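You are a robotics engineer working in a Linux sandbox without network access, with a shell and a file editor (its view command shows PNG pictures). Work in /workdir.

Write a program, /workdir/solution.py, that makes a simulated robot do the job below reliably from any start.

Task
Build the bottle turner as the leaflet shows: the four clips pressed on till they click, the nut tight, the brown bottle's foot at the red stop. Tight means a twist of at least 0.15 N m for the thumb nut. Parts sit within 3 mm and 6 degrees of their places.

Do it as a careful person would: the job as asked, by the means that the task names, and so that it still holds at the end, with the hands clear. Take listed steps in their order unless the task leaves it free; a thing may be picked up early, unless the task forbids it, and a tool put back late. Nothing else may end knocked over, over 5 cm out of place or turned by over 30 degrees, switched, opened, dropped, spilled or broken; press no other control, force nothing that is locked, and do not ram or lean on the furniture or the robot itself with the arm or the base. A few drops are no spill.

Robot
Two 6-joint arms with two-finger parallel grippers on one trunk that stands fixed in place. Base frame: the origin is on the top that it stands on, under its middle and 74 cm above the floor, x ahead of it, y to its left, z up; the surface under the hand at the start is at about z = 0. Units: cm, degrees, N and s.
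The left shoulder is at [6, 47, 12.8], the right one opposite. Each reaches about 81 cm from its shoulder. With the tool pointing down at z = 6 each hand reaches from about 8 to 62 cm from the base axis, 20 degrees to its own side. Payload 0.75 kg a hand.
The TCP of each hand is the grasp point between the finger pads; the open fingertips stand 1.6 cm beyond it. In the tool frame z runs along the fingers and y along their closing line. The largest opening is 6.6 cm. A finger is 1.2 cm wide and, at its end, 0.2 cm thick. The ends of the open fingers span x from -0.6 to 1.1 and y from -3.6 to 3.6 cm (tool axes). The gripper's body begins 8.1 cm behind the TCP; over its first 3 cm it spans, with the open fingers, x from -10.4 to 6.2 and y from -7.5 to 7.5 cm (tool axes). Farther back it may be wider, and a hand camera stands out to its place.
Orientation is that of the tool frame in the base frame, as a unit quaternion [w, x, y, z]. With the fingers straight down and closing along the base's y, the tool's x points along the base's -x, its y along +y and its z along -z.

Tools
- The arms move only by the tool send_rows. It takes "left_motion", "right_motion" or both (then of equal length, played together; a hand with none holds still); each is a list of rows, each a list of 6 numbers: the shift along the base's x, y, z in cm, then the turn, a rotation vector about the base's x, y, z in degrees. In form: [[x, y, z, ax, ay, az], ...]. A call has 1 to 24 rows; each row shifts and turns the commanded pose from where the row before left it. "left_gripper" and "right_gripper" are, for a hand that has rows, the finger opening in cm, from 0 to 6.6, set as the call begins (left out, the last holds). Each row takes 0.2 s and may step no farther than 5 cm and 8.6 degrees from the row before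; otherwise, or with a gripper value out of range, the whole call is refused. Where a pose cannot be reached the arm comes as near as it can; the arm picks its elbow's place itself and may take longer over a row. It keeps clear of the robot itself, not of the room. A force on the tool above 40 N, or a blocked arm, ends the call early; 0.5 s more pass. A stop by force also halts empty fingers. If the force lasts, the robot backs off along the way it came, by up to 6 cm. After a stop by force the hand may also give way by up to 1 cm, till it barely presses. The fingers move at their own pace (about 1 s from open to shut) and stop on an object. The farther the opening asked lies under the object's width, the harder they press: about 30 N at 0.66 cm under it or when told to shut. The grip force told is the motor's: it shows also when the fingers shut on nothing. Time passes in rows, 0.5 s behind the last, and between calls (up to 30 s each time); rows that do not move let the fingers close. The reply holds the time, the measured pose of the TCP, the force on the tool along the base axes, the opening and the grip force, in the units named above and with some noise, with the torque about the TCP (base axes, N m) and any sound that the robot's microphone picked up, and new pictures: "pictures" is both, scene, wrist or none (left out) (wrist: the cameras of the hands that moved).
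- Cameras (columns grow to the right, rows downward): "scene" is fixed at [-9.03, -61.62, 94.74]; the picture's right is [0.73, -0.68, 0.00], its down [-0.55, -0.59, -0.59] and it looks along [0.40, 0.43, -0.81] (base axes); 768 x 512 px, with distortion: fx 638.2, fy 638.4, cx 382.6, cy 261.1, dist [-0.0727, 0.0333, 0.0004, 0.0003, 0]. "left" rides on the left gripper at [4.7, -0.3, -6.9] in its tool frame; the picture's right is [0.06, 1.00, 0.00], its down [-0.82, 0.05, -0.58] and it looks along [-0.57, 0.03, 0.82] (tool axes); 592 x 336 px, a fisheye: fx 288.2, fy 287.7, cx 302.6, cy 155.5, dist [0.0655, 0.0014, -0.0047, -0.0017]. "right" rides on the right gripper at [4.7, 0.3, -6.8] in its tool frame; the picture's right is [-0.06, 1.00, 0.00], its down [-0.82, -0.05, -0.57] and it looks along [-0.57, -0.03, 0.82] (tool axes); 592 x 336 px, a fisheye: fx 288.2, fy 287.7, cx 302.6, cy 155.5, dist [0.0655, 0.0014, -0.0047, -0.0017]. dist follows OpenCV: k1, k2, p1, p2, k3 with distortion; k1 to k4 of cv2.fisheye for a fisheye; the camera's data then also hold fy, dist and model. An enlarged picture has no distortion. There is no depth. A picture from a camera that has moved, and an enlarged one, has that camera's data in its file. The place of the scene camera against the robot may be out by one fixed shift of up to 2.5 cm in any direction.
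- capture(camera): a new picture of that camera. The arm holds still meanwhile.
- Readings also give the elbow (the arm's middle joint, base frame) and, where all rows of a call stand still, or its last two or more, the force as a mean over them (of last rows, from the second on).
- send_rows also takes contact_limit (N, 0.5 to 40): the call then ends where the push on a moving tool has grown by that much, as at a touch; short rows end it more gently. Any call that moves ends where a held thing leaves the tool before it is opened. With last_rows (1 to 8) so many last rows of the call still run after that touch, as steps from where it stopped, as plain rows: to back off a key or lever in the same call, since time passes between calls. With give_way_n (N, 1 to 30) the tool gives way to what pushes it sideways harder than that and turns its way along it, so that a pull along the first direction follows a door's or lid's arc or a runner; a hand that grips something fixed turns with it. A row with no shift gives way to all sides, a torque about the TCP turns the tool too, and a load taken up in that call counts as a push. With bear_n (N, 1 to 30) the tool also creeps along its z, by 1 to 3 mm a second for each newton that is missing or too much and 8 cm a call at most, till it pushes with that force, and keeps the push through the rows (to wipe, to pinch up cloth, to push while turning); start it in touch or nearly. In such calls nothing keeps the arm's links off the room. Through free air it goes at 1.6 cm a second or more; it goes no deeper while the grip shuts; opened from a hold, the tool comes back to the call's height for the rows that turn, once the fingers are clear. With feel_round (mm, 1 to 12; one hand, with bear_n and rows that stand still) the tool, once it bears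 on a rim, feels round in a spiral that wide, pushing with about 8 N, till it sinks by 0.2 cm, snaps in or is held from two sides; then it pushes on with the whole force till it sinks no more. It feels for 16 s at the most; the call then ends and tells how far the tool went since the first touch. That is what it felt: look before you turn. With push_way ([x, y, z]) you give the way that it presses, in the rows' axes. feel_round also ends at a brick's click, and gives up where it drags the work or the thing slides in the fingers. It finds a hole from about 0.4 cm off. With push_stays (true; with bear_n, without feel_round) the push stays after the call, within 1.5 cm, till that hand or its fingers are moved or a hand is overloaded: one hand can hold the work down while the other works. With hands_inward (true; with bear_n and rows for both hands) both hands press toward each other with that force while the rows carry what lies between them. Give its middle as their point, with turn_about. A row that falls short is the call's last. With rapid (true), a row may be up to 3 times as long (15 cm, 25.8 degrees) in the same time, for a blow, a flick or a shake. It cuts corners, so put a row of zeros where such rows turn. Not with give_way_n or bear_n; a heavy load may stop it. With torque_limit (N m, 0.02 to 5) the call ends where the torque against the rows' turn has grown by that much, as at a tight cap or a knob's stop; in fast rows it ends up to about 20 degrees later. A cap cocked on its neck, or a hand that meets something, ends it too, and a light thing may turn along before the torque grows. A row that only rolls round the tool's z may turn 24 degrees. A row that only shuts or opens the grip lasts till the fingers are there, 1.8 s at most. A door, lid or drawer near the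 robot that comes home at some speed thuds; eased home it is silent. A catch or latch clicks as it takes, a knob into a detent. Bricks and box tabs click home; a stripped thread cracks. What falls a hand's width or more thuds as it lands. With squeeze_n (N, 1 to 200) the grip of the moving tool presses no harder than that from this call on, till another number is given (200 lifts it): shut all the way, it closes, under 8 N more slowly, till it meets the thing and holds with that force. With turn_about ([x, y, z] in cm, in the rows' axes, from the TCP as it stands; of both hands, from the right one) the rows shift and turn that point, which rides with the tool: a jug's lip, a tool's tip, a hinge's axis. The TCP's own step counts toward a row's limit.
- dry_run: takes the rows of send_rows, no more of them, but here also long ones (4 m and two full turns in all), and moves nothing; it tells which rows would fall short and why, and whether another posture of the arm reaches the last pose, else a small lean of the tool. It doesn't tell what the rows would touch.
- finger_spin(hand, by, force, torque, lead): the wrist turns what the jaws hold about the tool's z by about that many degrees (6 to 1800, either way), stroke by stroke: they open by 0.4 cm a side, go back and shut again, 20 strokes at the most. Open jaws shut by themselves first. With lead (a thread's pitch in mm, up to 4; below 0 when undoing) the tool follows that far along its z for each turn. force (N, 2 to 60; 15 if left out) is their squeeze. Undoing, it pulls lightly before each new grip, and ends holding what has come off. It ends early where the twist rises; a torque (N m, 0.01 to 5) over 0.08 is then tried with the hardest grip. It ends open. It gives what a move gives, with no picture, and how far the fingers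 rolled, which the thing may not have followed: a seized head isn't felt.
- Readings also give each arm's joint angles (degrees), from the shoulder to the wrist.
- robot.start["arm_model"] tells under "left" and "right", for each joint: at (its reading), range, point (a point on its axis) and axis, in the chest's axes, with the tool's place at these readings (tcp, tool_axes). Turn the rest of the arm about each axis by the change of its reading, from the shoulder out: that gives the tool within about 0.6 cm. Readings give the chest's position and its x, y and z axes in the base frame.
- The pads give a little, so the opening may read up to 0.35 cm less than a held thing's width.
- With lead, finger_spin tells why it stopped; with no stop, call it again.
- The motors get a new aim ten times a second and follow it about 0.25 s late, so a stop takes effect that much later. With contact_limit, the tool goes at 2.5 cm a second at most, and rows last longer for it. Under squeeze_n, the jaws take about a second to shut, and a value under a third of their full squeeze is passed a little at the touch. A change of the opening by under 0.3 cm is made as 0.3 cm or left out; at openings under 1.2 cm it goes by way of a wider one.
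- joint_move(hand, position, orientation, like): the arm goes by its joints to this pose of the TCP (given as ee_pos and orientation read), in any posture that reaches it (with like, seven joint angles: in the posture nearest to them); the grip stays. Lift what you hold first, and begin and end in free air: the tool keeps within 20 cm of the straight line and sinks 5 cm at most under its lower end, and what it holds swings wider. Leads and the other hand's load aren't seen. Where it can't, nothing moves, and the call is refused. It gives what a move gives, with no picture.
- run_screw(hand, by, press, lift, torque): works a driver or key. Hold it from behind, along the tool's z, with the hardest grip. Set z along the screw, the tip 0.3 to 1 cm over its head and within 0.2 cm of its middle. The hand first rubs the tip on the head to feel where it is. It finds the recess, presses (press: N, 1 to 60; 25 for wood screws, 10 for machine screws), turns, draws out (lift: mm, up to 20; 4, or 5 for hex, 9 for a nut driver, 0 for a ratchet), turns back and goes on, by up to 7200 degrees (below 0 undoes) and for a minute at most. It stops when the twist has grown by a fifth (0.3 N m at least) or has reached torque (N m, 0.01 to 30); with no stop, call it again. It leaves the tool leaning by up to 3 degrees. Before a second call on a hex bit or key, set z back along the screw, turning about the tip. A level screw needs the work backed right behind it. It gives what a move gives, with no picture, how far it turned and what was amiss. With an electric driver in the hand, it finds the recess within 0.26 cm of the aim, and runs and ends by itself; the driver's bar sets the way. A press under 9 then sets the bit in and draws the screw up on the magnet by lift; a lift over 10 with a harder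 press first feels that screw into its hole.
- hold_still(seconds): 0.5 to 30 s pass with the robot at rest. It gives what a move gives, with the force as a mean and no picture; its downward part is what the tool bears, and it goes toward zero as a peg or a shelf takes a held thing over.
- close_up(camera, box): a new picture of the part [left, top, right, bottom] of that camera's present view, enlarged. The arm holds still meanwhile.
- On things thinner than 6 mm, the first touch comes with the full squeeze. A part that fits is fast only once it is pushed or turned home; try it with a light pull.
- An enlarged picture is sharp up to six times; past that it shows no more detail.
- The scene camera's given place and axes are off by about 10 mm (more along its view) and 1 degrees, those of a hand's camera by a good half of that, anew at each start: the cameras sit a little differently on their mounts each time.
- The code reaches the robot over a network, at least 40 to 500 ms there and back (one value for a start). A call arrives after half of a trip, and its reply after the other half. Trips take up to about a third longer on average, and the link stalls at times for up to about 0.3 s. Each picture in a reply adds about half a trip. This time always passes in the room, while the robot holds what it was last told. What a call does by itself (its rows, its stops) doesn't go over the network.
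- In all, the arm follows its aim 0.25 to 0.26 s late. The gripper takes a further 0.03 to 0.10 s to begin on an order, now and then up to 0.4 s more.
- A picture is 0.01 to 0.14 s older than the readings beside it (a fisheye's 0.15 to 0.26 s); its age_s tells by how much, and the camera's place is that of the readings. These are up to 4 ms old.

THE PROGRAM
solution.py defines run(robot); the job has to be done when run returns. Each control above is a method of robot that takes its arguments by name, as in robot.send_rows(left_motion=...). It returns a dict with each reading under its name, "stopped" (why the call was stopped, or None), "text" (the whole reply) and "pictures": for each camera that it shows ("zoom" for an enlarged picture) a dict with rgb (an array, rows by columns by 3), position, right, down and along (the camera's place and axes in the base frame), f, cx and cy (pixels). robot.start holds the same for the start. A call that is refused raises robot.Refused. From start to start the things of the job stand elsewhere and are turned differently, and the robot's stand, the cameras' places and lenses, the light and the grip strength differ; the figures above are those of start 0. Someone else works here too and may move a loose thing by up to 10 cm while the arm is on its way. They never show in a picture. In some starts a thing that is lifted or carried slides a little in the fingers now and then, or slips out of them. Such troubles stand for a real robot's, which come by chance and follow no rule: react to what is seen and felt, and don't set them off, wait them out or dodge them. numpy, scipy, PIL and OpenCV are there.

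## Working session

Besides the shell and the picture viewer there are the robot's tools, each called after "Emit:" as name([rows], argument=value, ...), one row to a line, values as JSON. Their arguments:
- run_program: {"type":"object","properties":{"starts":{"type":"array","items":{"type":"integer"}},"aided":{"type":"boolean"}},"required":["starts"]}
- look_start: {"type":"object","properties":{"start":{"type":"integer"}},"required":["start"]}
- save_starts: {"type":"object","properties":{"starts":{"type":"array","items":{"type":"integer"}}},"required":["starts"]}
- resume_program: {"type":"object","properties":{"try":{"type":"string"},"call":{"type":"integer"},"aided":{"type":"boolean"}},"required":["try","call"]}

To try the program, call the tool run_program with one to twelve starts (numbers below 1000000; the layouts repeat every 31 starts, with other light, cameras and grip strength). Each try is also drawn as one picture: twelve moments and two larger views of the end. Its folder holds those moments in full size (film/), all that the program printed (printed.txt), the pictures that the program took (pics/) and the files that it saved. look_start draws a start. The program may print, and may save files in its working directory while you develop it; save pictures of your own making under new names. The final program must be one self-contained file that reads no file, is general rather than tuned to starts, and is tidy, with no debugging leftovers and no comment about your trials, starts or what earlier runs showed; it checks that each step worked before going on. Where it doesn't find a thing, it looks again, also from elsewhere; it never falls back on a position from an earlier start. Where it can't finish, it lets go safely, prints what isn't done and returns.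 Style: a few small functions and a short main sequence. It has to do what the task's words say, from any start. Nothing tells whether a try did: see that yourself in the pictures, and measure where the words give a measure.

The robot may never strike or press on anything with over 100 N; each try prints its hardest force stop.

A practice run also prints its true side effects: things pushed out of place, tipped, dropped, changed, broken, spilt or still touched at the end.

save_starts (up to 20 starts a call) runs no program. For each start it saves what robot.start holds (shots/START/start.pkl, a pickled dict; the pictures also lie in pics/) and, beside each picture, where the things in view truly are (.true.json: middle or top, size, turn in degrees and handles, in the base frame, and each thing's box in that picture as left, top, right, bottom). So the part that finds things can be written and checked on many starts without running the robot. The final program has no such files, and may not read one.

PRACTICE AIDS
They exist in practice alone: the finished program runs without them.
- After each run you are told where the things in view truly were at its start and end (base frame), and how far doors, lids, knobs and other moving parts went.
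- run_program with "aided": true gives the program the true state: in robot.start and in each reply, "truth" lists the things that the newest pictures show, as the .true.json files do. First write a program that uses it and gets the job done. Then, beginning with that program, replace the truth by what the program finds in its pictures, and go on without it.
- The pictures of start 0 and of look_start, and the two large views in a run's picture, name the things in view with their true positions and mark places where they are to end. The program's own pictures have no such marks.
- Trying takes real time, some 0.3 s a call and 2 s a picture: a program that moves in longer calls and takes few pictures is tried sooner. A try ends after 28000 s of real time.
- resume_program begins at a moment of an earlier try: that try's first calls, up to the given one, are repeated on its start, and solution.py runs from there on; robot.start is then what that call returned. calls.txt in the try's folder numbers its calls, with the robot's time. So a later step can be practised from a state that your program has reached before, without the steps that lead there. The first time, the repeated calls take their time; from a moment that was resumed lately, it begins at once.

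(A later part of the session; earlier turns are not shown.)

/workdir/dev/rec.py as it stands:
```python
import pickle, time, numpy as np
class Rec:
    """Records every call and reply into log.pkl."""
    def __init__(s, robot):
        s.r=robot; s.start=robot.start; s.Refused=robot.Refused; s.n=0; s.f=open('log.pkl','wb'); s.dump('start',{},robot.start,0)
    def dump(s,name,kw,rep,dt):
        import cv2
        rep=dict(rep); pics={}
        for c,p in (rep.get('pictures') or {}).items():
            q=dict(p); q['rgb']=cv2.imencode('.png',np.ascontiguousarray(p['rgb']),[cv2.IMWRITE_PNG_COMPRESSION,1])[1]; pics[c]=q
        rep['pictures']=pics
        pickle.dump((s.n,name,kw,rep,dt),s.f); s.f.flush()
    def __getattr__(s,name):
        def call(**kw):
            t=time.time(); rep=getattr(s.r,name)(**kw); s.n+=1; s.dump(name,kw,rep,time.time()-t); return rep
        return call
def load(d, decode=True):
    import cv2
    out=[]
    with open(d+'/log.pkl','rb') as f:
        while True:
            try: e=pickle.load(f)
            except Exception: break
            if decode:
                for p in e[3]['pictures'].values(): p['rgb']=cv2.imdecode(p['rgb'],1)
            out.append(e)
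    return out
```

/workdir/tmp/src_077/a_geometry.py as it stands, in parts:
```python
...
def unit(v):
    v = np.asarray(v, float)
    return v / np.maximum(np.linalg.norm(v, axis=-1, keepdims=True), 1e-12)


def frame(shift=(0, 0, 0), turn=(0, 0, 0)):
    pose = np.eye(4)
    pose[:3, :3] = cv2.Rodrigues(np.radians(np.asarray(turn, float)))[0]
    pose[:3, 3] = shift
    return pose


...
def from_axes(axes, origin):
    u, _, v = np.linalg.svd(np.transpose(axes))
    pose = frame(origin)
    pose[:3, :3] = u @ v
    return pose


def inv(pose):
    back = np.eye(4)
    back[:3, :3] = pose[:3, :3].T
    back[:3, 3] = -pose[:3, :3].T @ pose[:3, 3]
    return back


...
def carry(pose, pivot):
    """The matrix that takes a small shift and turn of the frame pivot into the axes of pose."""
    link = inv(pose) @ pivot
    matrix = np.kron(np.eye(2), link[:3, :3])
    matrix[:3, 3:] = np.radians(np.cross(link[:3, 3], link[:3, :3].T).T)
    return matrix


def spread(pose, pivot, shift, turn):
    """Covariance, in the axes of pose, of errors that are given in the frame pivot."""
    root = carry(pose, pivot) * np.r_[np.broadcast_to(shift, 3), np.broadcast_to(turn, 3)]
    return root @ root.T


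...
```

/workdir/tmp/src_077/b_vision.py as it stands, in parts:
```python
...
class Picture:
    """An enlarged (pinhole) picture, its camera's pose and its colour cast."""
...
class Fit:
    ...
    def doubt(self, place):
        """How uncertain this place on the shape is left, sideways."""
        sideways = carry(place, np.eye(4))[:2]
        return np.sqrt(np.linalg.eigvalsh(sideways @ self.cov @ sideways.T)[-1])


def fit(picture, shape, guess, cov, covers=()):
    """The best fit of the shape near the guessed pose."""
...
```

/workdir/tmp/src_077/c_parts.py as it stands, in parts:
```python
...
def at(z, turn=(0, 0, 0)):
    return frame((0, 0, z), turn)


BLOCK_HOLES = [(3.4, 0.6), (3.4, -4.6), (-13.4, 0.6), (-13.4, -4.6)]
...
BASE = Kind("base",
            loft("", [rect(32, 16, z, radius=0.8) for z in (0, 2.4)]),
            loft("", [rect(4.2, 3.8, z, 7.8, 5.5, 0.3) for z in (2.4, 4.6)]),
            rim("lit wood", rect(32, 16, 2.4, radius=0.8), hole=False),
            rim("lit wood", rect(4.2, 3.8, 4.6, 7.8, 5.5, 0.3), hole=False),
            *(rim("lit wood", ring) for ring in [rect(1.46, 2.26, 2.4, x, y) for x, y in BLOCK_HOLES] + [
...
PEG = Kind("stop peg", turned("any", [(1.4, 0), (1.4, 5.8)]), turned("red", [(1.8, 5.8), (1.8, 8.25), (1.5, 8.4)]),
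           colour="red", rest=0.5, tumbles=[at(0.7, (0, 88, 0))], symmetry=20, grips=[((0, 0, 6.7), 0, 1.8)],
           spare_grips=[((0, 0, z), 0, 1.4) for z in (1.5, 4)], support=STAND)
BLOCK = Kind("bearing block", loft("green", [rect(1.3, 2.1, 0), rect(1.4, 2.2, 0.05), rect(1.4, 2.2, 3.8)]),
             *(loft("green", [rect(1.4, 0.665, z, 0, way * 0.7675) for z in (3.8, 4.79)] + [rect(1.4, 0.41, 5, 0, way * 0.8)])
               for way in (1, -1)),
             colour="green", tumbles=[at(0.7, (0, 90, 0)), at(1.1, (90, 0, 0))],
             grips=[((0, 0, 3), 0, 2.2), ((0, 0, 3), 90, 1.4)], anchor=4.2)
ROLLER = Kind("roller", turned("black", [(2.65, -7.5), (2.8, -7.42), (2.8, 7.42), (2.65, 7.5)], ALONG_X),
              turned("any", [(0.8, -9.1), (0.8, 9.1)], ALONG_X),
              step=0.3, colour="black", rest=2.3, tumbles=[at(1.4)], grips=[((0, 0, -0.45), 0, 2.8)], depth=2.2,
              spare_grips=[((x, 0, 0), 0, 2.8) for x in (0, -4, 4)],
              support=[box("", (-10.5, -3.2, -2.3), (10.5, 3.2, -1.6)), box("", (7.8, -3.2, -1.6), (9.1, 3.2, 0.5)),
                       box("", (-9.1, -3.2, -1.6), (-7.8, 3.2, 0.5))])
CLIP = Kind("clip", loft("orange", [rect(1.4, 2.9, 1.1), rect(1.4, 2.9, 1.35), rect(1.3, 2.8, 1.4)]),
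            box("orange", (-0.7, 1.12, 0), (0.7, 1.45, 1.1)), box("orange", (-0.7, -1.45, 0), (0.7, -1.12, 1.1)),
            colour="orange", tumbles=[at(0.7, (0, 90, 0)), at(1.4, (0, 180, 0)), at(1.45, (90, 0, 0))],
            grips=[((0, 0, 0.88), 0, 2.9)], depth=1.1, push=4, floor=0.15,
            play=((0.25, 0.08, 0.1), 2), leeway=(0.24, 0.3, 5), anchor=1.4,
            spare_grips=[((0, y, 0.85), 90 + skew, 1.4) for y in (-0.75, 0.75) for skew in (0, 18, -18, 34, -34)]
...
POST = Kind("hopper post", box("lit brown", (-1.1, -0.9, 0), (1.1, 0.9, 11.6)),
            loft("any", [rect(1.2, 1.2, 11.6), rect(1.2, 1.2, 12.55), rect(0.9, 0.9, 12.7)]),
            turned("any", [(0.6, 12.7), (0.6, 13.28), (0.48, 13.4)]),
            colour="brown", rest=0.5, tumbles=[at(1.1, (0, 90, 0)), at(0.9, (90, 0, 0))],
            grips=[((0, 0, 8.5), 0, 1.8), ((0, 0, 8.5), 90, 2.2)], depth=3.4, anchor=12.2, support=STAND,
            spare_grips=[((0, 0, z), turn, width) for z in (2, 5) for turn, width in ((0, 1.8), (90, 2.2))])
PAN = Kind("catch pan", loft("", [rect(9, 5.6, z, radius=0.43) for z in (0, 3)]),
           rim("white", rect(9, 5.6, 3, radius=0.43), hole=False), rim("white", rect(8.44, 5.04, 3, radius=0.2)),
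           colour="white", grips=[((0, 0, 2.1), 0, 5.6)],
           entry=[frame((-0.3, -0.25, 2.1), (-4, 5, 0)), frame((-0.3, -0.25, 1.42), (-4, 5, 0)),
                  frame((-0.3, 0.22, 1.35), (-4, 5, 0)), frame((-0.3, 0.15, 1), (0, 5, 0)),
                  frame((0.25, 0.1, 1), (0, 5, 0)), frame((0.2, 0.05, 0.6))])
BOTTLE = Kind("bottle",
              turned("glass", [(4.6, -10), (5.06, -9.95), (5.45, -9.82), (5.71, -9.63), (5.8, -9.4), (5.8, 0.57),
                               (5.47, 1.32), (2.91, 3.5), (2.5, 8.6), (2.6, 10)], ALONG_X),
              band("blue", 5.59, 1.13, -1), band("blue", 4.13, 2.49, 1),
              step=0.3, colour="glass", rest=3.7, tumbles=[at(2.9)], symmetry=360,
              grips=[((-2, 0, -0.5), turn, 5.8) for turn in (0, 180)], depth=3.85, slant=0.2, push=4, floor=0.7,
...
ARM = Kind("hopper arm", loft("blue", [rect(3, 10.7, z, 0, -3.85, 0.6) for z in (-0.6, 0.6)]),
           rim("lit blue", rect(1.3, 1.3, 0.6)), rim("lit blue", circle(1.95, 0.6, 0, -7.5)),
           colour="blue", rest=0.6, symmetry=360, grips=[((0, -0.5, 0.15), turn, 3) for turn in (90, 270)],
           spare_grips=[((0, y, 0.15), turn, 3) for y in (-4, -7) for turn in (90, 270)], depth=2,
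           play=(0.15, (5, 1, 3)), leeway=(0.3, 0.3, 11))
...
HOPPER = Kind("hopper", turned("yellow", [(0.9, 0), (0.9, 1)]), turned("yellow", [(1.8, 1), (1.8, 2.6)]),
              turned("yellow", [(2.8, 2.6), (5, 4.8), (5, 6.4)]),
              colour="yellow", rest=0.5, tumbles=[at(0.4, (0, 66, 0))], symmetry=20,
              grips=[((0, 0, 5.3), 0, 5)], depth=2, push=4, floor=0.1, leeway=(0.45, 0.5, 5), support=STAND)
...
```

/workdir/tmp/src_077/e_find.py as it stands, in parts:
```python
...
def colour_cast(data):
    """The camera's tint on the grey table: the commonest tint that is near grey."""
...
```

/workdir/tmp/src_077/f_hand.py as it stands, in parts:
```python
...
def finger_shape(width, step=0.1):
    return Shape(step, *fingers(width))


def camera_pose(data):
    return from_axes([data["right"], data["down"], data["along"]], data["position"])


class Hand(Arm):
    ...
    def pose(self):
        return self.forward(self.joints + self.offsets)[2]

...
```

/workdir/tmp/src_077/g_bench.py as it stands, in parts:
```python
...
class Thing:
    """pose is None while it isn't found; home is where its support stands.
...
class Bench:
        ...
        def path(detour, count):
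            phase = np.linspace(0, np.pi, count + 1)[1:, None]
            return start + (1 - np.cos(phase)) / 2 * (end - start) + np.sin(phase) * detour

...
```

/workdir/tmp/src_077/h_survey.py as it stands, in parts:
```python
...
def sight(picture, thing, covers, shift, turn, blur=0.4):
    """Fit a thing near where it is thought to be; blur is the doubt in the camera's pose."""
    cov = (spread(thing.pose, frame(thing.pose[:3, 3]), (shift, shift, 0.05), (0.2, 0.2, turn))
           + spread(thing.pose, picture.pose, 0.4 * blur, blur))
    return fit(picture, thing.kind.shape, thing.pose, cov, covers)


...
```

```bash
cd /workdir/dev && cat > c30.py <<'E'
from aid import *
from rec import load
L=load('../runs/075_start423',decode=False)
Z=[e for e in L if e[1]=='close_up' and e[3].get('truth')]
for e in Z[-3:]:
    p=e[3]['pictures']; print(e[0],e[2],{k:(v['f'],v['cx'],v['cy']) for k,v in p.items()})
    for t in e[3]['truth']: print('   ',t)
E
python3 c30.py | cut -c1-230 | tail -50; ls ../runs/075_start423/pics | tail -6
```

```text
    {'name': 'turner base', 'centre': [36.3, 3.9, 2.3], 'size': [32.0, 16.0, 4.6], 'yaw': -95.0, 'tilt': 0, 'foot_top_z': [0.0, 4.6]}
    {'name': 'bearing block', 'centre': [32.7, 17.6, 3.7], 'size': [1.4, 2.2, 5.0], 'yaw': -95.0, 'tilt': 2, 'foot_top_z': [1.2, 6.3]}
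    {'name': 'bearing block', 'centre': [36.7, 0.4, 3.8], 'size': [1.4, 2.2, 5.0], 'yaw': -94.0, 'tilt': 4, 'foot_top_z': [1.2, 6.3]}
    {'name': 'bearing block', 'centre': [38.0, 17.2, 3.7], 'size': [1.4, 2.2, 5.0], 'yaw': -94.0, 'tilt': 0, 'foot_top_z': [1.2, 6.2]}
    {'name': 'bearing block', 'centre': [31.3, 0.8, 3.8], 'size': [1.4, 2.2, 5.0], 'yaw': -95.0, 'tilt': 4, 'foot_top_z': [1.2, 6.3]}
    {'name': 'roller', 'centre': [37.4, 8.8, 5.4], 'size': [18.2, 2.8, 2.8], 'yaw': -94.0, 'tilt': 11, 'foot_top_z': [3.8, 7.1]}
    {'name': 'roller', 'centre': [31.9, 9.2, 5.4], 'size': [18.2, 2.8, 2.8], 'yaw': -95.0, 'tilt': 54, 'foot_top_z': [3.5, 7.4]}
    {'name': 'small brown bottle', 'centre': [34.3, 4.0, 8.6], 'size': [20.0, 5.8, 5.8], 'yaw': -94.0, 'tilt': 8, 'foot_top_z': [5.3, 11.9]}
    {'name': 'stop peg', 'centre': [35.2, 15.0, 5.4], 'size': [1.8, 1.8, 8.4], 'yaw': 144.0, 'tilt': 0, 'foot_top_z': [1.2, 9.6]}
    {'name': 'hopper post', 'centre': [41.1, -4.3, 7.9], 'size': [2.2, 1.8, 13.4], 'yaw': -94.0, 'tilt': 0, 'foot_top_z': [1.2, 14.6]}
    {'name': 'hopper arm', 'centre': [37.3, -4.1, 13.4], 'size': [3.0, 10.7, 1.2], 'yaw': -94.0, 'tilt': 0, 'foot_top_z': [12.7, 14.0]}
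    {'name': 'sand hopper', 'centre': [33.6, -3.7, 17.5], 'size': [5.0, 5.0, 6.4], 'yaw': 126.0, 'tilt': 1, 'foot_top_z': [14.3, 20.8]}
    {'name': 'catch pan', 'centre': [33.5, -5.9, 2.7], 'size': [9.0, 5.6, 3.0], 'yaw': -94.0, 'tilt': 0, 'foot_top_z': [1.2, 4.2]}
    {'name': 'bearing clip', 'centre': [38.0, 17.2, 6.0], 'size': [1.4, 2.9, 1.4], 'yaw': 85.0, 'tilt': 0, 'foot_top_z': [5.3, 6.7]}
    {'name': 'bearing clip', 'centre': [36.9, 0.4, 6.1], 'size': [1.4, 2.9, 1.4], 'yaw': -94.0, 'tilt': 4, 'foot_top_z': [5.3, 6.8]}
    {'name': 'bearing clip', 'centre': [31.2, 0.9, 6.1], 'size': [1.4, 2.9, 1.4], 'yaw': -94.0, 'tilt': 4, 'foot_top_z': [5.3, 6.8]}
852 {'camera': 'right', 'box': [60, 0, 540, 336]} {'zoom': (246.1, 301.0, 276.1)}
    {'name': 'turner base', 'centre': [36.3, 3.9, 2.3], 'size': [32.0, 16.0, 4.6], 'yaw': -95.0, 'tilt': 0, 'foot_top_z': [0.0, 4.6]}
    {'name': 'bearing block', 'centre': [32.7, 17.6, 3.7], 'size': [1.4, 2.2, 5.0], 'yaw': -95.0, 'tilt': 2, 'foot_top_z': [1.2, 6.3]}
    {'name': 'bearing block', 'centre': [36.7, 0.4, 3.8], 'size': [1.4, 2.2, 5.0], 'yaw': -94.0, 'tilt': 4, 'foot_top_z': [1.2, 6.3]}
    {'name': 'bearing block', 'centre': [38.0, 17.2, 3.7], 'size': [1.4, 2.2, 5.0], 'yaw': -94.0, 'tilt': 0, 'foot_top_z': [1.2, 6.2]}
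    {'name': 'bearing block', 'centre': [31.3, 0.8, 3.8], 'size': [1.4, 2.2, 5.0], 'yaw': -95.0, 'tilt': 4, 'foot_top_z': [1.2, 6.3]}
    {'name': 'roller', 'centre': [37.4, 8.8, 5.4], 'size': [18.2, 2.8, 2.8], 'yaw': -94.0, 'tilt': 11, 'foot_top_z': [3.8, 7.1]}
    {'name': 'roller', 'centre': [31.9, 9.2, 5.4], 'size': [18.2, 2.8, 2.8], 'yaw': -95.0, 'tilt': 54, 'foot_top_z': [3.5, 7.4]}
    {'name': 'small brown bottle', 'centre': [34.3, 4.0, 8.6], 'size': [20.0, 5.8, 5.8], 'yaw': -94.0, 'tilt': 8, 'foot_top_z': [5.3, 11.9]}
    {'name': 'stop peg', 'centre': [35.2, 15.0, 5.4], 'size': [1.8, 1.8, 8.4], 'yaw': 144.0, 'tilt': 0, 'foot_top_z': [1.2, 9.6]}
    {'name': 'hopper post', 'centre': [41.0, -4.3, 7.9], 'size': [2.2, 1.8, 13.4], 'yaw': -95.0, 'tilt': 1, 'foot_top_z': [1.2, 14.6]}
    {'name': 'hopper arm', 'centre': [37.1, -4.0, 13.3], 'size': [3.0, 10.7, 1.2], 'yaw': -95.0, 'tilt': 1, 'foot_top_z': [12.6, 14.0]}
    {'name': 'sand hopper', 'centre': [33.5, -3.7, 14.5], 'size': [5.0, 5.0, 6.4], 'yaw': 126.0, 'tilt': 1, 'foot_top_z': [11.2, 17.7]}
    {'name': 'catch pan', 'centre': [33.5, -5.9, 2.7], 'size': [9.0, 5.6, 3.0], 'yaw': -94.0, 'tilt': 0, 'foot_top_z': [1.2, 4.2]}
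    {'name': 'bearing clip', 'centre': [38.0, 17.2, 6.0], 'size': [1.4, 2.9, 1.4], 'yaw': 85.0, 'tilt': 0, 'foot_top_z': [5.3, 6.7]}
    {'name': 'bearing clip', 'centre': [36.9, 0.4, 6.1], 'size': [1.4, 2.9, 1.4], 'yaw': -94.0, 'tilt': 4, 'foot_top_z': [5.3, 6.8]}
    {'name': 'bearing clip', 'centre': [31.2, 0.9, 6.1], 'size': [1.4, 2.9, 1.4], 'yaw': -94.0, 'tilt': 4, 'foot_top_z': [5.3, 6.8]}
856 {'camera': 'right', 'box': [110, 0, 490, 336]} {'zoom': (345.6, 301.2, 271.7)}
    {'name': 'turner base', 'centre': [36.3, 3.9, 2.3], 'size': [32.0, 16.0, 4.6], 'yaw': -95.0, 'tilt': 0, 'foot_top_z': [0.0, 4.6]}
    {'name': 'bearing block', 'centre': [32.7, 17.6, 3.7], 'size': [1.4, 2.2, 5.0], 'yaw': -95.0, 'tilt': 2, 'foot_top_z': [1.2, 6.3]}
    {'name': 'bearing block', 'centre': [36.7, 0.4, 3.8], 'size': [1.4, 2.2, 5.0], 'yaw': -94.0, 'tilt': 4, 'foot_top_z': [1.2, 6.3]}
    {'name': 'bearing block', 'centre': [38.0, 17.2, 3.7], 'size': [1.4, 2.2, 5.0], 'yaw': -94.0, 'tilt': 0, 'foot_top_z': [1.2, 6.2]}
    {'name': 'bearing block', 'centre': [31.3, 0.8, 3.8], 'size': [1.4, 2.2, 5.0], 'yaw': -95.0, 'tilt': 4, 'foot_top_z': [1.2, 6.3]}
    {'name': 'roller', 'centre': [37.4, 8.8, 5.4], 'size': [18.2, 2.8, 2.8], 'yaw': -94.0, 'tilt': 11, 'foot_top_z': [3.8, 7.1]}
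    {'name': 'roller', 'centre': [31.8, 9.2, 5.4], 'size': [18.2, 2.8, 2.8], 'yaw': -95.0, 'tilt': 54, 'foot_top_z': [3.5, 7.4]}
    {'name': 'small brown bottle', 'centre': [34.3, 4.0, 8.6], 'size': [20.0, 5.8, 5.8], 'yaw': -94.0, 'tilt': 8, 'foot_top_z': [5.3, 11.9]}
    {'name': 'stop peg', 'centre': [35.2, 15.0, 5.4], 'size': [1.8, 1.8, 8.4], 'yaw': 144.0, 'tilt': 0, 'foot_top_z': [1.2, 9.6]}
    {'name': 'hopper post', 'centre': [41.0, -4.3, 7.9], 'size': [2.2, 1.8, 13.4], 'yaw': -95.0, 'tilt': 1, 'foot_top_z': [1.2, 14.6]}
    {'name': 'hopper arm', 'centre': [37.1, -4.0, 13.3], 'size': [3.0, 10.7, 1.2], 'yaw': -95.0, 'tilt': 1, 'foot_top_z': [12.6, 14.0]}
    {'name': 'sand hopper', 'centre': [33.5, -3.7, 14.5], 'size': [5.0, 5.0, 6.4], 'yaw': 125.0, 'tilt': 1, 'foot_top_z': [11.2, 17.7]}
    {'name': 'catch pan', 'centre': [33.5, -5.9, 2.7], 'size': [9.0, 5.6, 3.0], 'yaw': -94.0, 'tilt': 0, 'foot_top_z': [1.2, 4.2]}
    {'name': 'bearing clip', 'centre': [38.0, 17.2, 6.0], 'size': [1.4, 2.9, 1.4], 'yaw': 85.0, 'tilt': 0, 'foot_top_z': [5.3, 6.7]}
    {'name': 'bearing clip', 'centre': [36.9, 0.4, 6.1], 'size': [1.4, 2.9, 1.4], 'yaw': -94.0, 'tilt': 4, 'foot_top_z': [5.3, 6.8]}
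    {'name': 'bearing clip', 'centre': [31.2, 0.9, 6.1], 'size': [1.4, 2.9, 1.4], 'yaw': -94.0, 'tilt': 4, 'foot_top_z': [5.3, 6.9]}
912_zoom.json
912_zoom.png
916_zoom.json
916_zoom.png
921_scene.json
921_scene.png
```

```bash
cd /workdir && sed -n 76,94p solution.py; sed -n 216,354p solution.py; sed -n 630,639p solution.py; sed -n 672,797p solution.py
```

```text
def is_upright(pose):
    return pose[2, 2] > 0.7


def carry(pose, pivot):
    """The matrix that takes a small shift and turn of the frame pivot into the axes of pose."""
    link = inv(pose) @ pivot
    matrix = np.kron(np.eye(2), link[:3, :3])
    matrix[:3, 3:] = np.radians(np.cross(link[:3, 3], link[:3, :3].T).T)
    return matrix


def spread(pose, pivot, shift, turn):
    """Covariance, in the axes of pose, of errors that are given in the frame pivot."""
    root = carry(pose, pivot) * np.r_[np.broadcast_to(shift, 3), np.broadcast_to(turn, 3)]
    return root @ root.T


class Picture:
    """An enlarged (pinhole) picture, its camera's pose and its colour cast."""

    def __init__(self, data, pose, cast):
        self.image = cv2.GaussianBlur(np.asarray(data["rgb"], np.float32), (0, 0), 0.7)
        self.focal, self.centre, self.pose = data["f"], np.array([data["cx"], data["cy"]]), pose
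        red, green, blue = cv2.split(np.log(self.image + 6))
        self.tints = red - green - np.float32(cast[0]), blue - green - np.float32(cast[1]), green
        self.maps = {}

    def likeness(self, colour, blur=0):
        if (colour, blur) not in self.maps:
            self.maps[colour, blur] = (cv2.GaussianBlur(self.likeness(colour), (0, 0), blur) if blur
                                       else COLOURS[colour](*self.tints).astype(np.float32))
        return self.maps[colour, blur]

    def project(self, points):
        local = apply(inv(self.pose), points)
        return local[..., :2] / np.maximum(local[..., 2:], 1e-3) * self.focal + self.centre

    def shows(self, points, covers=()):
        """Which points lie in the picture and behind none of the (shape, pose) covers."""
        pixels = self.project(points)
        seen = (pixels > 4).all(1) & (pixels < np.array(self.image.shape[1::-1]) - 5).all(1)
        for shape, pose in covers:
            eye = apply(inv(pose), self.pose[:3, 3])
            seen[seen] = ~shape.hides(eye, apply(inv(pose), points[seen]), 0.08)
        return seen


class Outline:
    """A shape's visible edges: pixels, outward normals, and how the pixels follow the pose."""

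    def __init__(self, picture, shape, pose, covers):
        eye = apply(inv(pose), picture.pose[:3, 3])
        sight = unit(eye - shape.points)
        one, two = (shape.one * sight).sum(1), (shape.two * sight).sum(1)
        crease = (np.minimum(one, two) > 0.1) & ((shape.one * shape.two).sum(1) < 0.9)
        i = np.flatnonzero(np.where(shape.is_rim, one > 0.1, (one * two < 0) | crease) & (shape.colour != ""))
        i = i[~shape.hides(eye, shape.points[i], -0.01)]
        shown = picture.shows(apply(pose, shape.points[i]), covers)
        self.whole, i = shown.sum() / max(len(i), 1), i[shown]
        outward = shape.two[i] + shape.one[i] * ~shape.is_rim[i, None]
        backed = shape.hides(eye, 30 * (shape.points[i] + 0.03 * outward - eye) + eye, -0.01)
        self.colour = np.where(~shape.is_rim[i] & (crease[i] | backed), "any", shape.colour[i])
        self.index, self.points, self.border = i, shape.points[i], self.colour != "any"
        self.pixels = picture.project(apply(pose, self.points))
        self.motion = np.stack([picture.project(apply(pose @ frame(d[:3], d[3:]), self.points)) - self.pixels
                                for d in np.eye(6) * 1e-3], -1) * 1e3
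        along = (self.motion[..., :3] * shape.way[i, None]).sum(-1)
        self.normal = unit(along[:, ::-1] * [1, -1])
        self.normal *= np.sign(np.einsum("ni,nij,nj->n", self.normal, self.motion[..., :3], outward))[:, None]
        self.slope = np.einsum("ni,nij->nj", self.normal, self.motion)
        self.length = np.minimum(np.linalg.norm(along, axis=1) * shape.length[i], 12)

    def contrast(self, picture, pixels, width, blur=0):
        """The fall of the material's likeness across the outline, at pixels (points by trials by 2)."""
        fall = np.zeros(pixels.shape[:2])
        for colour in set(self.colour[self.border]):
            k, image = self.colour == colour, picture.likeness(colour, blur)
            step = width * self.normal[k, None]
            fall[k] = sample(image, pixels[k] - step) - sample(image, pixels[k] + step)
        return np.clip(fall, -1, 1)

    def offsets(self, picture, reach):
        """How far the picture's edges lie from the outline, and how clear they are (over 0.5: of the right colour)."""
        steps = np.arange(-reach - 2, reach + 3)
        line = self.pixels[:, None] + steps[:, None] * self.normal[:, None]
        beside = 1.3 * self.normal[:, None, ::-1] * [1, -1]
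        rgb = sum(sample(picture.image, line + k * beside) for k in (-1, 0, 1)) / 3
        steep = np.linalg.norm(rgb[:, 2:] - rgb[:, :-2], axis=2)
        peak = (steep[:, 1:-1] >= steep[:, 2:]) & (steep[:, 1:-1] >= steep[:, :-2])
        clear = peak * ramp(steep[:, 1:-1], 3, 9) * (0.5 + 0.5 * ramp(self.contrast(picture, line[:, 2:-2], 2.5), 0.08, 0.35))
        best = (clear * (1 + steep[:, 1:-1] / 300) * np.exp(-(steps[2:-2] / reach) ** 2)).argmax(1)
        rows = np.arange(len(best))
        before, at, after = (steep[rows, best + k] for k in range(3))
        fine = 0.5 * (before - after) / np.minimum(before - 2 * at + after, -1e-6)
        return steps[best + 2] + fine.clip(-1, 1), clear[rows, best]


def likely_steps(picture, outline, cov):
    """A few pose changes within cov that put the outline on its material's borders."""
    random = np.random.default_rng(0)
    root = np.linalg.cholesky(cov)
    motion, length = outline.motion @ root, outline.length * outline.border
    loose = np.sqrt((np.square(outline.slope @ root)).sum(1).mean())
    widest = max(2, np.linalg.norm(outline.pixels.std(0)) / 4)
    trials, jitter = np.zeros((1, 6)), 1.3
    while jitter * loose > 1.5 or len(trials) == 1:
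        trials = np.r_[trials, trials[random.integers(len(trials), size=700)] + jitter * random.normal(size=(700, 6))]
        width = 2 ** round(np.log2(np.clip(jitter * loose / 3, 2, min(widest, 16))))
        pixels = outline.pixels[:, None] + (motion @ trials.T).transpose(0, 2, 1)
        score = length @ outline.contrast(picture, pixels, width, width / 2) / length.sum()
        trials = trials[np.argsort(0.004 * (trials ** 2).sum(1) - score)[:20]]
        jitter *= 0.55
    return trials[[0, 4, 19]] @ root.T


class Fit:
    """A shape's pose in a picture; share is how much of its border was found, score counts all its edges."""

    def __init__(self, picture, shape, guess, cov, covers, step, reaches):
        self.pose, self.cov = guess @ frame(step[:3], step[3:]), cov
        self.share = self.score = self.seen = self.whole = 0.0
        prior = np.linalg.inv(cov)
        for reach in reaches:
            outline = Outline(picture, shape, self.pose, covers)
            if outline.border.sum() < 8:
                return
            offset, clear = outline.offsets(picture, reach)
            drift = gap(np.eye(4), inv(guess) @ self.pose)
            weight = clear ** 2 * outline.length / max(outline.length @ outline.border, 100) * 80
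            step = np.zeros(6)
            for scale in np.maximum(reach * np.array([0.7, 0.35, 0.2, 0.1]), 0.6):
                pull = outline.slope.T * weight / (1 + ((offset - outline.slope @ step) / scale) ** 2)
                self.cov = np.linalg.inv(prior + pull @ outline.slope)
                step = self.cov @ (pull @ offset - prior @ drift)
            self.pose = self.pose @ frame(step[:3], step[3:])
        miss = abs(offset - outline.slope @ step)
        self.seen, self.whole = outline.length @ outline.border, outline.whole
        self.share = (ramp(clear, 0.5, 1) * (miss < 1.5)) @ outline.length / self.seen
        edges = (np.sqrt(clear) / (1 + miss ** 2)) @ outline.length / outline.length.sum()
        self.score = 0.35 * self.share + 0.65 * edges - 0.0015 * drift @ prior @ drift

    def doubt(self, place):
        """How uncertain this place on the shape is left, sideways."""
        sideways = carry(place, np.eye(4))[:2]
        return np.sqrt(np.linalg.eigvalsh(sideways @ self.cov @ sideways.T)[-1])


def fit(picture, shape, guess, cov, covers=()):
    """The best fit of the shape near the guessed pose."""
    outline = Outline(picture, shape, guess, covers)
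    starts = [(np.zeros(6), (3, 3, 2))]
    if outline.border.sum() >= 8:
        starts += zip(likely_steps(picture, outline, cov), [(4, 3, 3, 2), (8, 5, 3, 2), (6, 4, 3, 2)])
    return max((Fit(picture, shape, guess, cov, covers, *start) for start in starts), key=lambda found: found.score)


def colour_cast(data):
    """The camera's tint on the grey table: the commonest tint that is near grey."""
    red, green, blue = cv2.split(np.log(cv2.GaussianBlur(np.asarray(data["rgb"], np.float32), (0, 0), 2) + 6))
    tints = np.dstack([red - green, blue - green])[:len(green) // 2][green[:len(green) // 2] > 4.3]
    cast = np.median(tints[tints[:, 0] - tints[:, 1] < np.percentile(tints[:, 0] - tints[:, 1], 60)], 0)
    for _ in range(3):
        cast = np.median(tints[np.linalg.norm(tints - cast, axis=1) < 0.08], 0)
    return cast


def finger_shape(width, step=0.1):
    return Shape(step, *fingers(width))


def camera_pose(data):
    return from_axes([data["right"], data["down"], data["along"]], data["position"])


class Hand(Arm):
    """An arm with its gripper and camera; its poses are corrected by the joints' offsets."""

    def __init__(self, robot, side):
        super().__init__(robot, side)
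        self.sign = 1 if side == "left" else -1
        self.offsets = np.zeros(6)
        self.told_mount = self.mount = inv(self.reading) @ camera_pose(robot.start["pictures"][side])
        self.cast = self.load = self.hold = self.held_width = None

    @property
    def pose(self):
        return self.forward(self.joints + self.offsets)[2]

    def solve(self, pose):
        return self.inverse(pose, 13) - self.offsets

    def send(self, rows, **options):
        super().send(rows, **options)
        if self.load and self.width < self.held_width - 1:
            thing, self.load = self.load, None
            thing.pose = self.pose @ self.hold
            thing.lose()
            raise Setback(f"the {thing.kind.name} slipped out of the fingers")

    def strain(self, joints):
        """A cost that grows near the joints' limits and the arm's singular postures."""
        low, high = np.maximum(self.limits[0], [-175, -175, 14, -175, 8, -175]), self.limits[1]
        room = np.minimum(joints - low, high - joints)
        if room.min() < 2:
            return np.inf
        nearness = np.clip(1 - room / [25, 15, 30, 25, 25, 25], 0, 1)
        return np.sum(nearness ** 2) + (max(27 - joints[2], 0) / 6) ** 2 + (joints[5] / 400) ** 2

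    def points(self, joints, width):
        """Points on the hand, under the forearm and round the elbow."""
        elbow, wrist, tool = self.forward(joints + self.offsets)
        forearm = np.linspace(elbow[:3, 3], wrist[:3, 3], 12) - [0, 0, 4]
        return np.r_[apply(tool, np.r_[finger_shape(round(width, 1), 0.7).points, BODY]), forearm, elbow[:3, 3] + ELBOW]

    def look(self, pose=None):
        """A wide picture, or a narrower one if this pose lies well within it and no big load fills it."""
        near = (pose is not None and unit((inv(self.pose @ self.mount) @ pose)[:3, 3])[2] > 0.88
                and not (self.load and self.width > 4))
        reply = self.robot.close_up(camera=self.side, box=NEAR if near else WIDE)
        self.listen(reply)
        data = reply["pictures"]["zoom"]
        self.joints = self.inverse(camera_pose(data) @ inv(self.told_mount))
        if self.cast is None:
            self.cast = colour_cast(data)
            self.find_mount(Picture(data, self.mount, self.cast))
        picture = Picture(data, self.pose @ self.mount, self.cast)
        picture.fingers = [(finger_shape(round(self.width, 1)), self.pose)]
        if self.load:
            picture.fingers.append((self.load.kind.shape, self.sight_load(picture)))
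        return picture

    def find_mount(self, picture):
        """Measure where the camera sits against the open fingers."""
        cov = spread(np.eye(4), self.mount, (0.35, 0.35, 0.5), 0.6)
        found = max((fit(picture, finger_shape(OPEN), frame(self.mount[:3, 2] * depth), cov)
                     for depth in (-1.8, -0.9, 0, 0.9, 1.8)), key=lambda each: each.score)
        found = fit(picture, finger_shape(OPEN), found.pose, cov)
        if found.share > 0.7:
            self.mount = inv(found.pose) @ self.mount

    def sight_load(self, picture):
        """Measure how the load sits in the fingers; it may have slid down or turned."""
        def attempt(drop, slide, shift, turn):
            guess = moved(self.pose @ self.hold @ frame((slide, 0, 0)), (0, 0, -drop))
            cov = spread(guess, self.pose @ frame(PAD), (shift, 0.08, shift), (1, turn, 1.5))
            return fit(picture, self.load.kind.shape, guess, cov, picture.fingers)

        found = attempt(0, 0, 0.15, 2)
        drops = (0.3, 1.1, 1.9, 2.7) if self.load.kind.shape.high[2] > 4 else (0.3,)
        slid = max((attempt(*start, 0.4, 8) for start in product(drops, self.load.kind.slides)), key=lambda each: each.score)
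        self.load.pose = (slid if slid.score > found.score + 0.07 else found).pose
        self.hold = inv(self.pose) @ self.load.pose
        return self.load.pose

    def grip(self, width):
        self.send(np.zeros((2, 6)), squeeze_n=200, width=width)

    def grab(self, width, within):
        """Shut the fingers; gives whether they now squeeze something of this width."""
        self.grip(0)
        return abs(self.width + 0.1 - width) < within and self.reply[self.side + "_finger_force"] > 10

    def glide(self, pose, step=1.0, **options):
        """Go to a pose in a straight line."""
        start, way = self.pose, gap(self.pose, pose)
        count = int(max(np.linalg.norm(way[:3]) / step, np.linalg.norm(way[3:]) / 4)) + 1
        parts = np.minimum(np.arange(1, count + 2) / count, 1)
        self.follow([self.solve(moved(start, part * way[:3], part * way[3:])) for part in parts], **options)

    def settle(self, pose, within, point=PAD, upright=0.6):
        """Go to a pose, and correct it till this point of the tool stands at its place; upright weighs the height."""
        for k in range(4):
            miss = apply(pose, point) - apply(self.pose, point)
            if np.linalg.norm(miss * [1, 1, upright]) < within and abs(gap(self.pose, pose)[3:]).max() < 1:
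                break
            self.glide(pose)
            if self.reply["stopped"] or k > 0 and np.linalg.norm(gap(self.pose, pose)[:3]) > 0.8:
                raise Setback("the hand was held up on its way")


# ---------------------------------------------------------------- the bench: what is where, and ways round it


BACK_WALL = 68
BACK = 6  # how far behind a grip the hand pauses to look
LEANS = sorted(range(-54, 61, 6), key=abs)
PLAYS = (1.6, 0), (0.7, 10)  # how much wider than a thing the fingers open for it, and the cost of that
STROKE = 60  # the hand turns the nut from this many degrees before its goal to as many after it
DETOURS = [np.array([0, -rise, rise * pull, 0, 0, 0]) for rise in (0, 5, 10, 16, 24, 34) for pull in (0, 0.8)[:1 + (rise > 0)]]
STOCK = {BOTTLE: 1, HOPPER: 1, PEG: 1, POST: 1, ARM: 1, NUT: 1, PAN: 1, ROLLER: 2, BLOCK: 4, CLIP: 4}
```

```bash
cd /workdir && sed -n 798,860p solution.py; sed -n 956,1040p solution.py; sed -n 1273,1296p solution.py; ls runs/077_start432/pics | wc -l; ls runs/077_start432/pics | grep json | sort -n | tail -30 | tr '\n' ' '; cat runs/077_start432/pics/914_zoom.json
```

```text
class Thing:
    """pose is None while it isn't found; home is where its support stands.

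    Once it is fitted, seat is its place on the base, and stance is how it was last seen to stand there.
    """

    def __init__(self, kind, pose=None):
        self.kind, self.pose, self.home, self.seat, self.score = kind, pose, None, None, 0
        self.stance, self.play, self.last_place, self.failed_grasps = np.eye(4), kind.play, None, []
        self.handled = self.fallen = self.snapped = False

    def lose(self):
        """Forget where it is; if it was in the hand, or went missing before, it may also have fallen over."""
        self.fallen = self.handled or self.last_place is not None
        self.last_place, self.pose, self.seat, self.score = self.pose[:3, 3], None, None, 0
        self.failed_grasps = []


# One way to take a thing: the hand, how the thing is turned for it, the tool's pose on the thing so turned,
# and the width between the fingers once they grip and before.
Plan = namedtuple("Plan", "cost hand thing turn grasp width opening", defaults=[None] * 6)


def is_ready(thing):
    """Whether the thing lies as it was laid out, and not as after a fall."""
    return np.allclose(thing.pose[2], thing.kind.rests[0][2], atol=0.3)


def opening(width, play):
    return min(width + play, OPEN)


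class Bench:
    def __init__(self, robot):
        self.robot, self.hands = robot, [Hand(robot, side) for side in ("left", "right")]
        self.things = [Thing(PEDESTAL, frame(hand.shoulder * [1, 1, 0])) for hand in self.hands] + [Thing(POLE, frame())]
        self.base, self.easel = Thing(BASE), Thing(EASEL)
        self.left_wall = self.hands[0].shoulder[1] + 9  # taken to be close by till the table is seen to go farther
        self.blanks = []  # places where a close look showed nothing
        self.things += [self.base, self.easel] + [Thing(kind) for kind in STOCK for _ in range(STOCK[kind])]

    def loose(self, *kinds):
        return [thing for thing in self.things if thing.kind in kinds and thing.seat is None]

    def one(self, kind):
        return next(thing for thing in self.things if thing.kind is kind)

    def fitted(self):
        return [thing for thing in self.things if thing.seat is not None]

    def shapes(self, *skip):
        return ([(thing.kind.shape, thing.pose) for thing in self.things if thing.pose is not None and thing not in skip]
                + [(thing.kind.support.shape, thing.home) for thing in self.things if thing.home is not None])

    def shift_base(self, pose):
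        self.base.pose = pose
        for thing in self.fitted():
            thing.pose = pose @ thing.seat

    def covers(self, picture, *skip):
        return picture.fingers + self.shapes(*skip)

    def clearances(self, points, skip):
def levelled(pose, kind):
    """The pose that a thing of this kind has when it rests there."""
    def upright(rest):
        link = pose @ inv(rest)
        return frame((*link[:2, 3], 0), (0, 0, heading_of(link))) @ rest
    return min(map(upright, kind.rests), key=lambda each: np.linalg.norm(gap(each, pose) * [1, 1, 1, 0.05, 0.05, 0.05]))


def sight(picture, thing, covers, shift, turn, blur=0.4):
    """Fit a thing near where it is thought to be; blur is the doubt in the camera's pose."""
    cov = (spread(thing.pose, frame(thing.pose[:3, 3]), (shift, shift, 0.05), (0.2, 0.2, turn))
           + spread(thing.pose, picture.pose, 0.4 * blur, blur))
    return fit(picture, thing.kind.shape, thing.pose, cov, covers)


def sight_closely(picture, thing, covers, doubt):
    """Fit a thing from close by, a long one also further along its axis."""
    fits = [sight(picture, Thing(thing.kind, thing.pose @ frame((slide, 0, 0))), covers, doubt, 15 * doubt)
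            for slide in thing.kind.slides]
    return max(fits, key=lambda found: found.score + 0.03 * (found is fits[0]))


def outlook(hand, x, y, z, heading, lean):
    return pointing((x, hand.sign * y, z), hand.sign * heading, lean)


def calibrate(bench, views):
    """Fit the offsets of all joints, and the base's place, to views of the base."""
    def misses(x):
        base, found = frame((x[0], x[1], 0), (0, 0, x[2])), [x[3:] / np.tile([1, 0.6, 0.5, 2.5, 1, 1.7], 2)]
        for hand, joints, tool in views:
            offsets = x[3:9] if hand.sign > 0 else x[9:]
            found.append(gap(hand.forward(joints + offsets)[2], base @ tool) / np.repeat([0.12, 0.25], 3))
        return np.concatenate(found)

    start = np.r_[gap(np.eye(4), bench.base.pose)[[0, 1, 5]], np.zeros(12)]
    x = least_squares(misses, start, loss="soft_l1", f_scale=2).x
    bench.base.pose = frame((x[0], x[1], 0), (0, 0, x[2]))
    bench.hands[0].offsets, bench.hands[1].offsets = x[3:9], x[9:]


def park(bench, hand):
    bench.swing(hand, outlook(hand, 32, 39, 25, -15, 0))


def make_way(bench, hand):
    """Park the other hand, unless it already stands high on its own side."""
    for other in bench.hands:
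        if other is not hand and (other.sign * other.pose[1, 3] < 27 or other.pose[2, 3] < 22):
            park(bench, other)


def base_sightings(bench, hand, blur):
    """Look for the base from one outlook after another; gives each picture that shows it, and its pose there."""
    for view in BASE_OUTLOOKS:
        shift = (0, 0, 0) if bench.base.pose is None else bench.base.pose[:3, 3] - [33, 0, 0]
        bench.swing(hand, moved(outlook(hand, *view), shift))
        picture = hand.look()
        found = max(candidates(picture, BASE, picture.fingers, blur, 3, bench.fitted()),
                    key=lambda each: each.share * (each.seen > 300), default=None)
        if found and found.share > 0.7 and found.seen > 300:
            yield picture, found.pose


def survey_base(bench):
    """Find the base and the leaflet behind it, and calibrate both arms on the base."""
    views, leaflets = [], []
    for hand in bench.hands:
        bench.swing(hand, outlook(hand, *OUTLOOKS[0]))
    for hand in bench.hands:
        hand.look()
        for picture, base in islice(base_sightings(bench, hand, 2.5), 3):
            views.append((hand, hand.joints, inv(base) @ hand.pose))
            guess = frame((51.5, base[1, 3], 0))
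            leaflet = fit(picture, LEAFLET.shape, guess, spread(guess, guess, (2.5, 4, 0.5), (1, 2, 5)), picture.fingers)
            leaflets.append((leaflet.score * leaflet.whole, inv(base) @ leaflet.pose))
            if bench.base.pose is None:
                bench.base.pose, bench.easel.pose = levelled(base, BASE), guess
        park(bench, hand)
    if len({view[0] for view in views}) < 2:
        raise Setback("the base isn't found")
    calibrate(bench, views)
    bench.easel.pose = levelled(bench.base.pose @ max(leaflets, key=lambda each: each[0])[1], EASEL)


def locate(bench, hand, host, seat, otherwise=None, picture=None):
    """Look where a seat on its host appears; gives otherwise if too much is hidden to tell."""
    picture = picture or hand.look(host.pose @ seat)
    base = found = sight(picture, bench.base, bench.covers(picture, bench.base, hand.load), 0.3, 1.5)
    if base.whole > 0.06 and base.score < CLEAR:
        hand.glide(moved(hand.pose, (0, 0, 5)), free=False)
        find_base(bench)
        raise Setback("the base isn't where it was")
    if base.doubt(np.eye(4)) < 0.2:
        bench.shift_base(levelled(base.pose, BASE))
    if host is not bench.base:
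        guess = base.pose @ host.seat
        link = carry(guess, base.pose)
        found = fit(picture, host.kind.shape, guess, link @ base.cov @ link.T + spread(guess, guess, *host.play),
                    bench.covers(picture, host, hand.load))
    if found.doubt(seat) < 0.12 and found.score > FAINT:
        anchor = inv(base.pose) @ found.pose @ at(host.kind.anchor)
        host.stance = frame(anchor[:3, 3], (0, 0, heading_of(anchor))) @ at(-host.kind.anchor)
    elif otherwise is None or base.doubt(host.stance @ seat) > 0.18:
        return otherwise
    return base.pose @ host.stance @ seat


def approach(bench, hand, host, seat):
354
725_zoom.json 727_zoom.json 732_zoom.json 736_zoom.json 740_zoom.json 746_zoom.json 754_zoom.json 760_zoom.json 767_zoom.json 774_zoom.json 782_zoom.json 790_zoom.json 797_zoom.json 806_zoom.json 812_zoom.json 819_zoom.json 826_zoom.json 835_zoom.json 842_zoom.json 851_zoom.json 861_zoom.json 872_zoom.json 880_zoom.json 884_zoom.json 886_zoom.json 895_zoom.json 897_zoom.json 899_zoom.json 910_zoom.json 914_zoom.json {"position": [25.62, -7.39, 30.62], "right": [-0.7863, 0.6171, -0.0304], "down": [0.4689, 0.628, 0.6212], "along": [0.4024, 0.4742, -0.7831], "f": 345.6, "cx": 301.2, "cy": 271.7, "age_s": 0.181}
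```

```bash
cd /workdir/dev && cat > c31.py <<'E'
"""end offsets of clips and hopper, measured against the base in a run's last pictures"""
from aid import *
import json,cv2,sys
from multiprocessing import Pool
SEATS=[(BLOCK,frame((x,y,1.2))) for x,y in BLOCK_HOLES]+[(CLIP,frame((x,y,5.35))) for x,y in BLOCK_HOLES]+[(PEG,frame((-11,-2,1.2))),(ROLLER,frame((-5,.6,5.4))),(ROLLER,frame((-5,-4.6,5.4))),
 (PAN,frame((10,-2,1.2))),(POST,frame((7.8,5.5,1.2))),(BOTTLE,frame((-.05,-2,8.65))),(ARM,frame((7.8,5.5,13.4))),(HOPPER,frame((7.8,-2,11.4)))]
MOUNT=from_axes([unit(np.array([-.06,1,0])),unit(np.array([-.82,-.05,-.57])),unit(np.array([-.57,-.03,.82]))],[4.7,.3,-6.8])
def one(a):
    s,f,B,last=a; d=json.load(open(f)); d['rgb']=cv2.imread(f[:-4]+'png')[...,::-1]
    P=Picture(d,camera_pose(d),colour_cast(d)); fing=[(finger_shape(w),P.pose@inv(MOUNT)) for w in (6.6,4.5,2.5)]
    seats=SEATS if last else SEATS[:-1]
    def cov(B,*skip): return fing+[(k.shape,B@m) for i,(k,m) in enumerate(seats) if i not in skip]
    rng=np.random.default_rng(0); best=None
    for k in range(14):
        G=P.pose@frame(rng.normal(size=3)*.5*(k>0),rng.normal(size=3)*2*(k>0))@inv(P.pose)@B
        r=sight(P,Thing(BASE,G),cov(G),.3,1.5,1.5)
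        if best is None or r.score>best.score: best=r
    base=sight(P,Thing(BASE,best.pose),cov(best.pose),.3,1.5,1.5); out=[]
    for i in (4,5,15)[:2+last]:
        k,m=seats[i]; G=base.pose@m; link=carry(G,base.pose)
        own=spread(G,G,(.1,.25,.04),(3,1,1.5) if k is CLIP else 1)
        r=fit(P,k.shape,G,link@base.cov@link.T+own,cov(base.pose,i,i-4 if k is CLIP else i)); c=at(.7 if k is CLIP else 3.2)
        out.append((i,((inv(base.pose)@r.pose@c)[:3,3]-(m@c)[:3,3])*10,r.score,r.seen,base.doubt(m@c)*10,r.doubt(c)*10))
    return s,os.path.basename(f),base.score,out
if __name__=='__main__':
    jobs=[]
    for line in open('../tmp/end077.txt'):
        s=line.split()[0]
        if s not in sys.argv[1:]: continue
        b=list(map(float,line.split(';')[0].split()[2:])); B=frame((b[0],b[1],0),(0,0,b[3]))
        fs=sorted(glob.glob('../runs/077_start%s/pics/*_zoom.json'%s),key=lambda f:int(os.path.basename(f).split('_')[0]))[-14:]
        jobs+=[(s,f,B,f in fs[-2:]) for f in fs]
    for s,f,sc,out in Pool(4).map(one,jobs):
        print(s,f[:4],'%.2f'%sc,' | '.join('%d %s s%.2f n%d d%.1f/%.1f'%(i,d.round(1),a,n,e,g) for i,d,a,n,e,g in out if a>.45))
E
nproc; time OMP_NUM_THREADS=1 python3 c31.py 431 432 436
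```

```text
2
431 796_ 0.93 
431 805_ 0.94 
431 812_ 0.94 
431 820_ 0.93 
431 828_ 0.93 
431 847_ 0.78 4 [0.2 1.8 0. ] s0.69 n76 d0.8/0.5 | 5 [ 0.7 -3.3  0.2] s0.61 n227 d0.8/0.2
431 853_ 0.95 4 [-0.6  2.9  0.7] s0.67 n87 d0.8/0.5 | 5 [-0.7 -2.1  1.4] s0.57 n179 d0.8/0.3
431 856_ 0.00 
431 858_ 0.00 
431 867_ 0.86 5 [-0.2 -2.   1.4] s0.74 n109 d0.6/0.4
431 869_ 0.86 5 [-0.1 -2.2  1. ] s0.73 n117 d0.6/0.4
431 871_ 0.86 5 [-0.1 -2.2  1. ] s0.72 n124 d0.6/0.4
431 877_ 0.96 5 [-0.  -2.3  0.8] s0.71 n113 d0.5/0.4 | 15 [1.1 0.2 0.2] s0.83 n289 d1.3/0.2
431 881_ 0.96 5 [-0.3 -2.2  0.4] s0.65 n131 d0.5/0.4 | 15 [-0.5 -0.4 -3.1] s0.50 n403 d1.3/0.4
432 826_ 0.87 
432 835_ 0.83 
432 842_ 0.86 
432 851_ 0.85 
432 861_ 0.83 
432 872_ 0.97 4 [-1.2  2.6  0.2] s0.71 n77 d0.6/0.4 | 5 [-0.4 -0.3 -0. ] s0.53 n205 d0.6/0.2
432 880_ 1.00 4 [-0.6  2.4  0.3] s0.72 n81 d0.5/0.5 | 5 [ 0.1 -0.1 -0.2] s0.51 n208 d0.5/0.2
432 884_ 0.00 
432 886_ 0.00 
432 895_ 0.83 5 [ 0.3 -0.1  0.2] s0.76 n74 d0.6/0.5
432 897_ 0.93 5 [ 0.4 -0.2 -0. ] s0.62 n81 d0.6/0.4
432 899_ 0.94 5 [ 0.4 -0.1 -0. ] s0.61 n84 d0.6/0.4
432 910_ 0.99 5 [ 0.5 -0.2  0. ] s0.76 n55 d0.5/0.4 | 15 [ 0.1 -1.  -0.1] s0.65 n270 d1.1/0.3
432 914_ 0.98 5 [ 0.5 -0.2  0.1] s0.70 n68 d0.4/0.4 | 15 [-0.1 -1.7 -0.2] s0.82 n376 d1.1/0.3
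436 838_ 0.88 
436 845_ 0.87 
436 852_ 0.88 
436 862_ 0.88 
436 870_ 0.90 
436 889_ 0.97 4 [0.4 2.4 1.2] s0.59 n70 d0.9/0.7 | 5 [0.3 0.2 1.6] s0.64 n174 d0.9/0.2
436 896_ 0.96 4 [-0.8  1.6  3.5] s0.59 n64 d1.3/1.0 | 5 [-1.  -0.2  3.6] s0.68 n173 d1.2/0.3
436 900_ 0.00 
436 902_ 0.00 
436 911_ 0.91 5 [ 0.2 -0.2 -0. ] s0.49 n62 d0.6/0.5
436 913_ 0.93 
436 915_ 0.93 
436 923_ 0.98 15 [0.3 0.3 0.7] s0.69 n284 d0.9/0.2
436 927_ 0.97 15 [-0.6 -1.1 -0.2] s0.76 n379 d0.8/0.3
real	1m20.201s
user	2m31.918s
sys	0m1.184s
```

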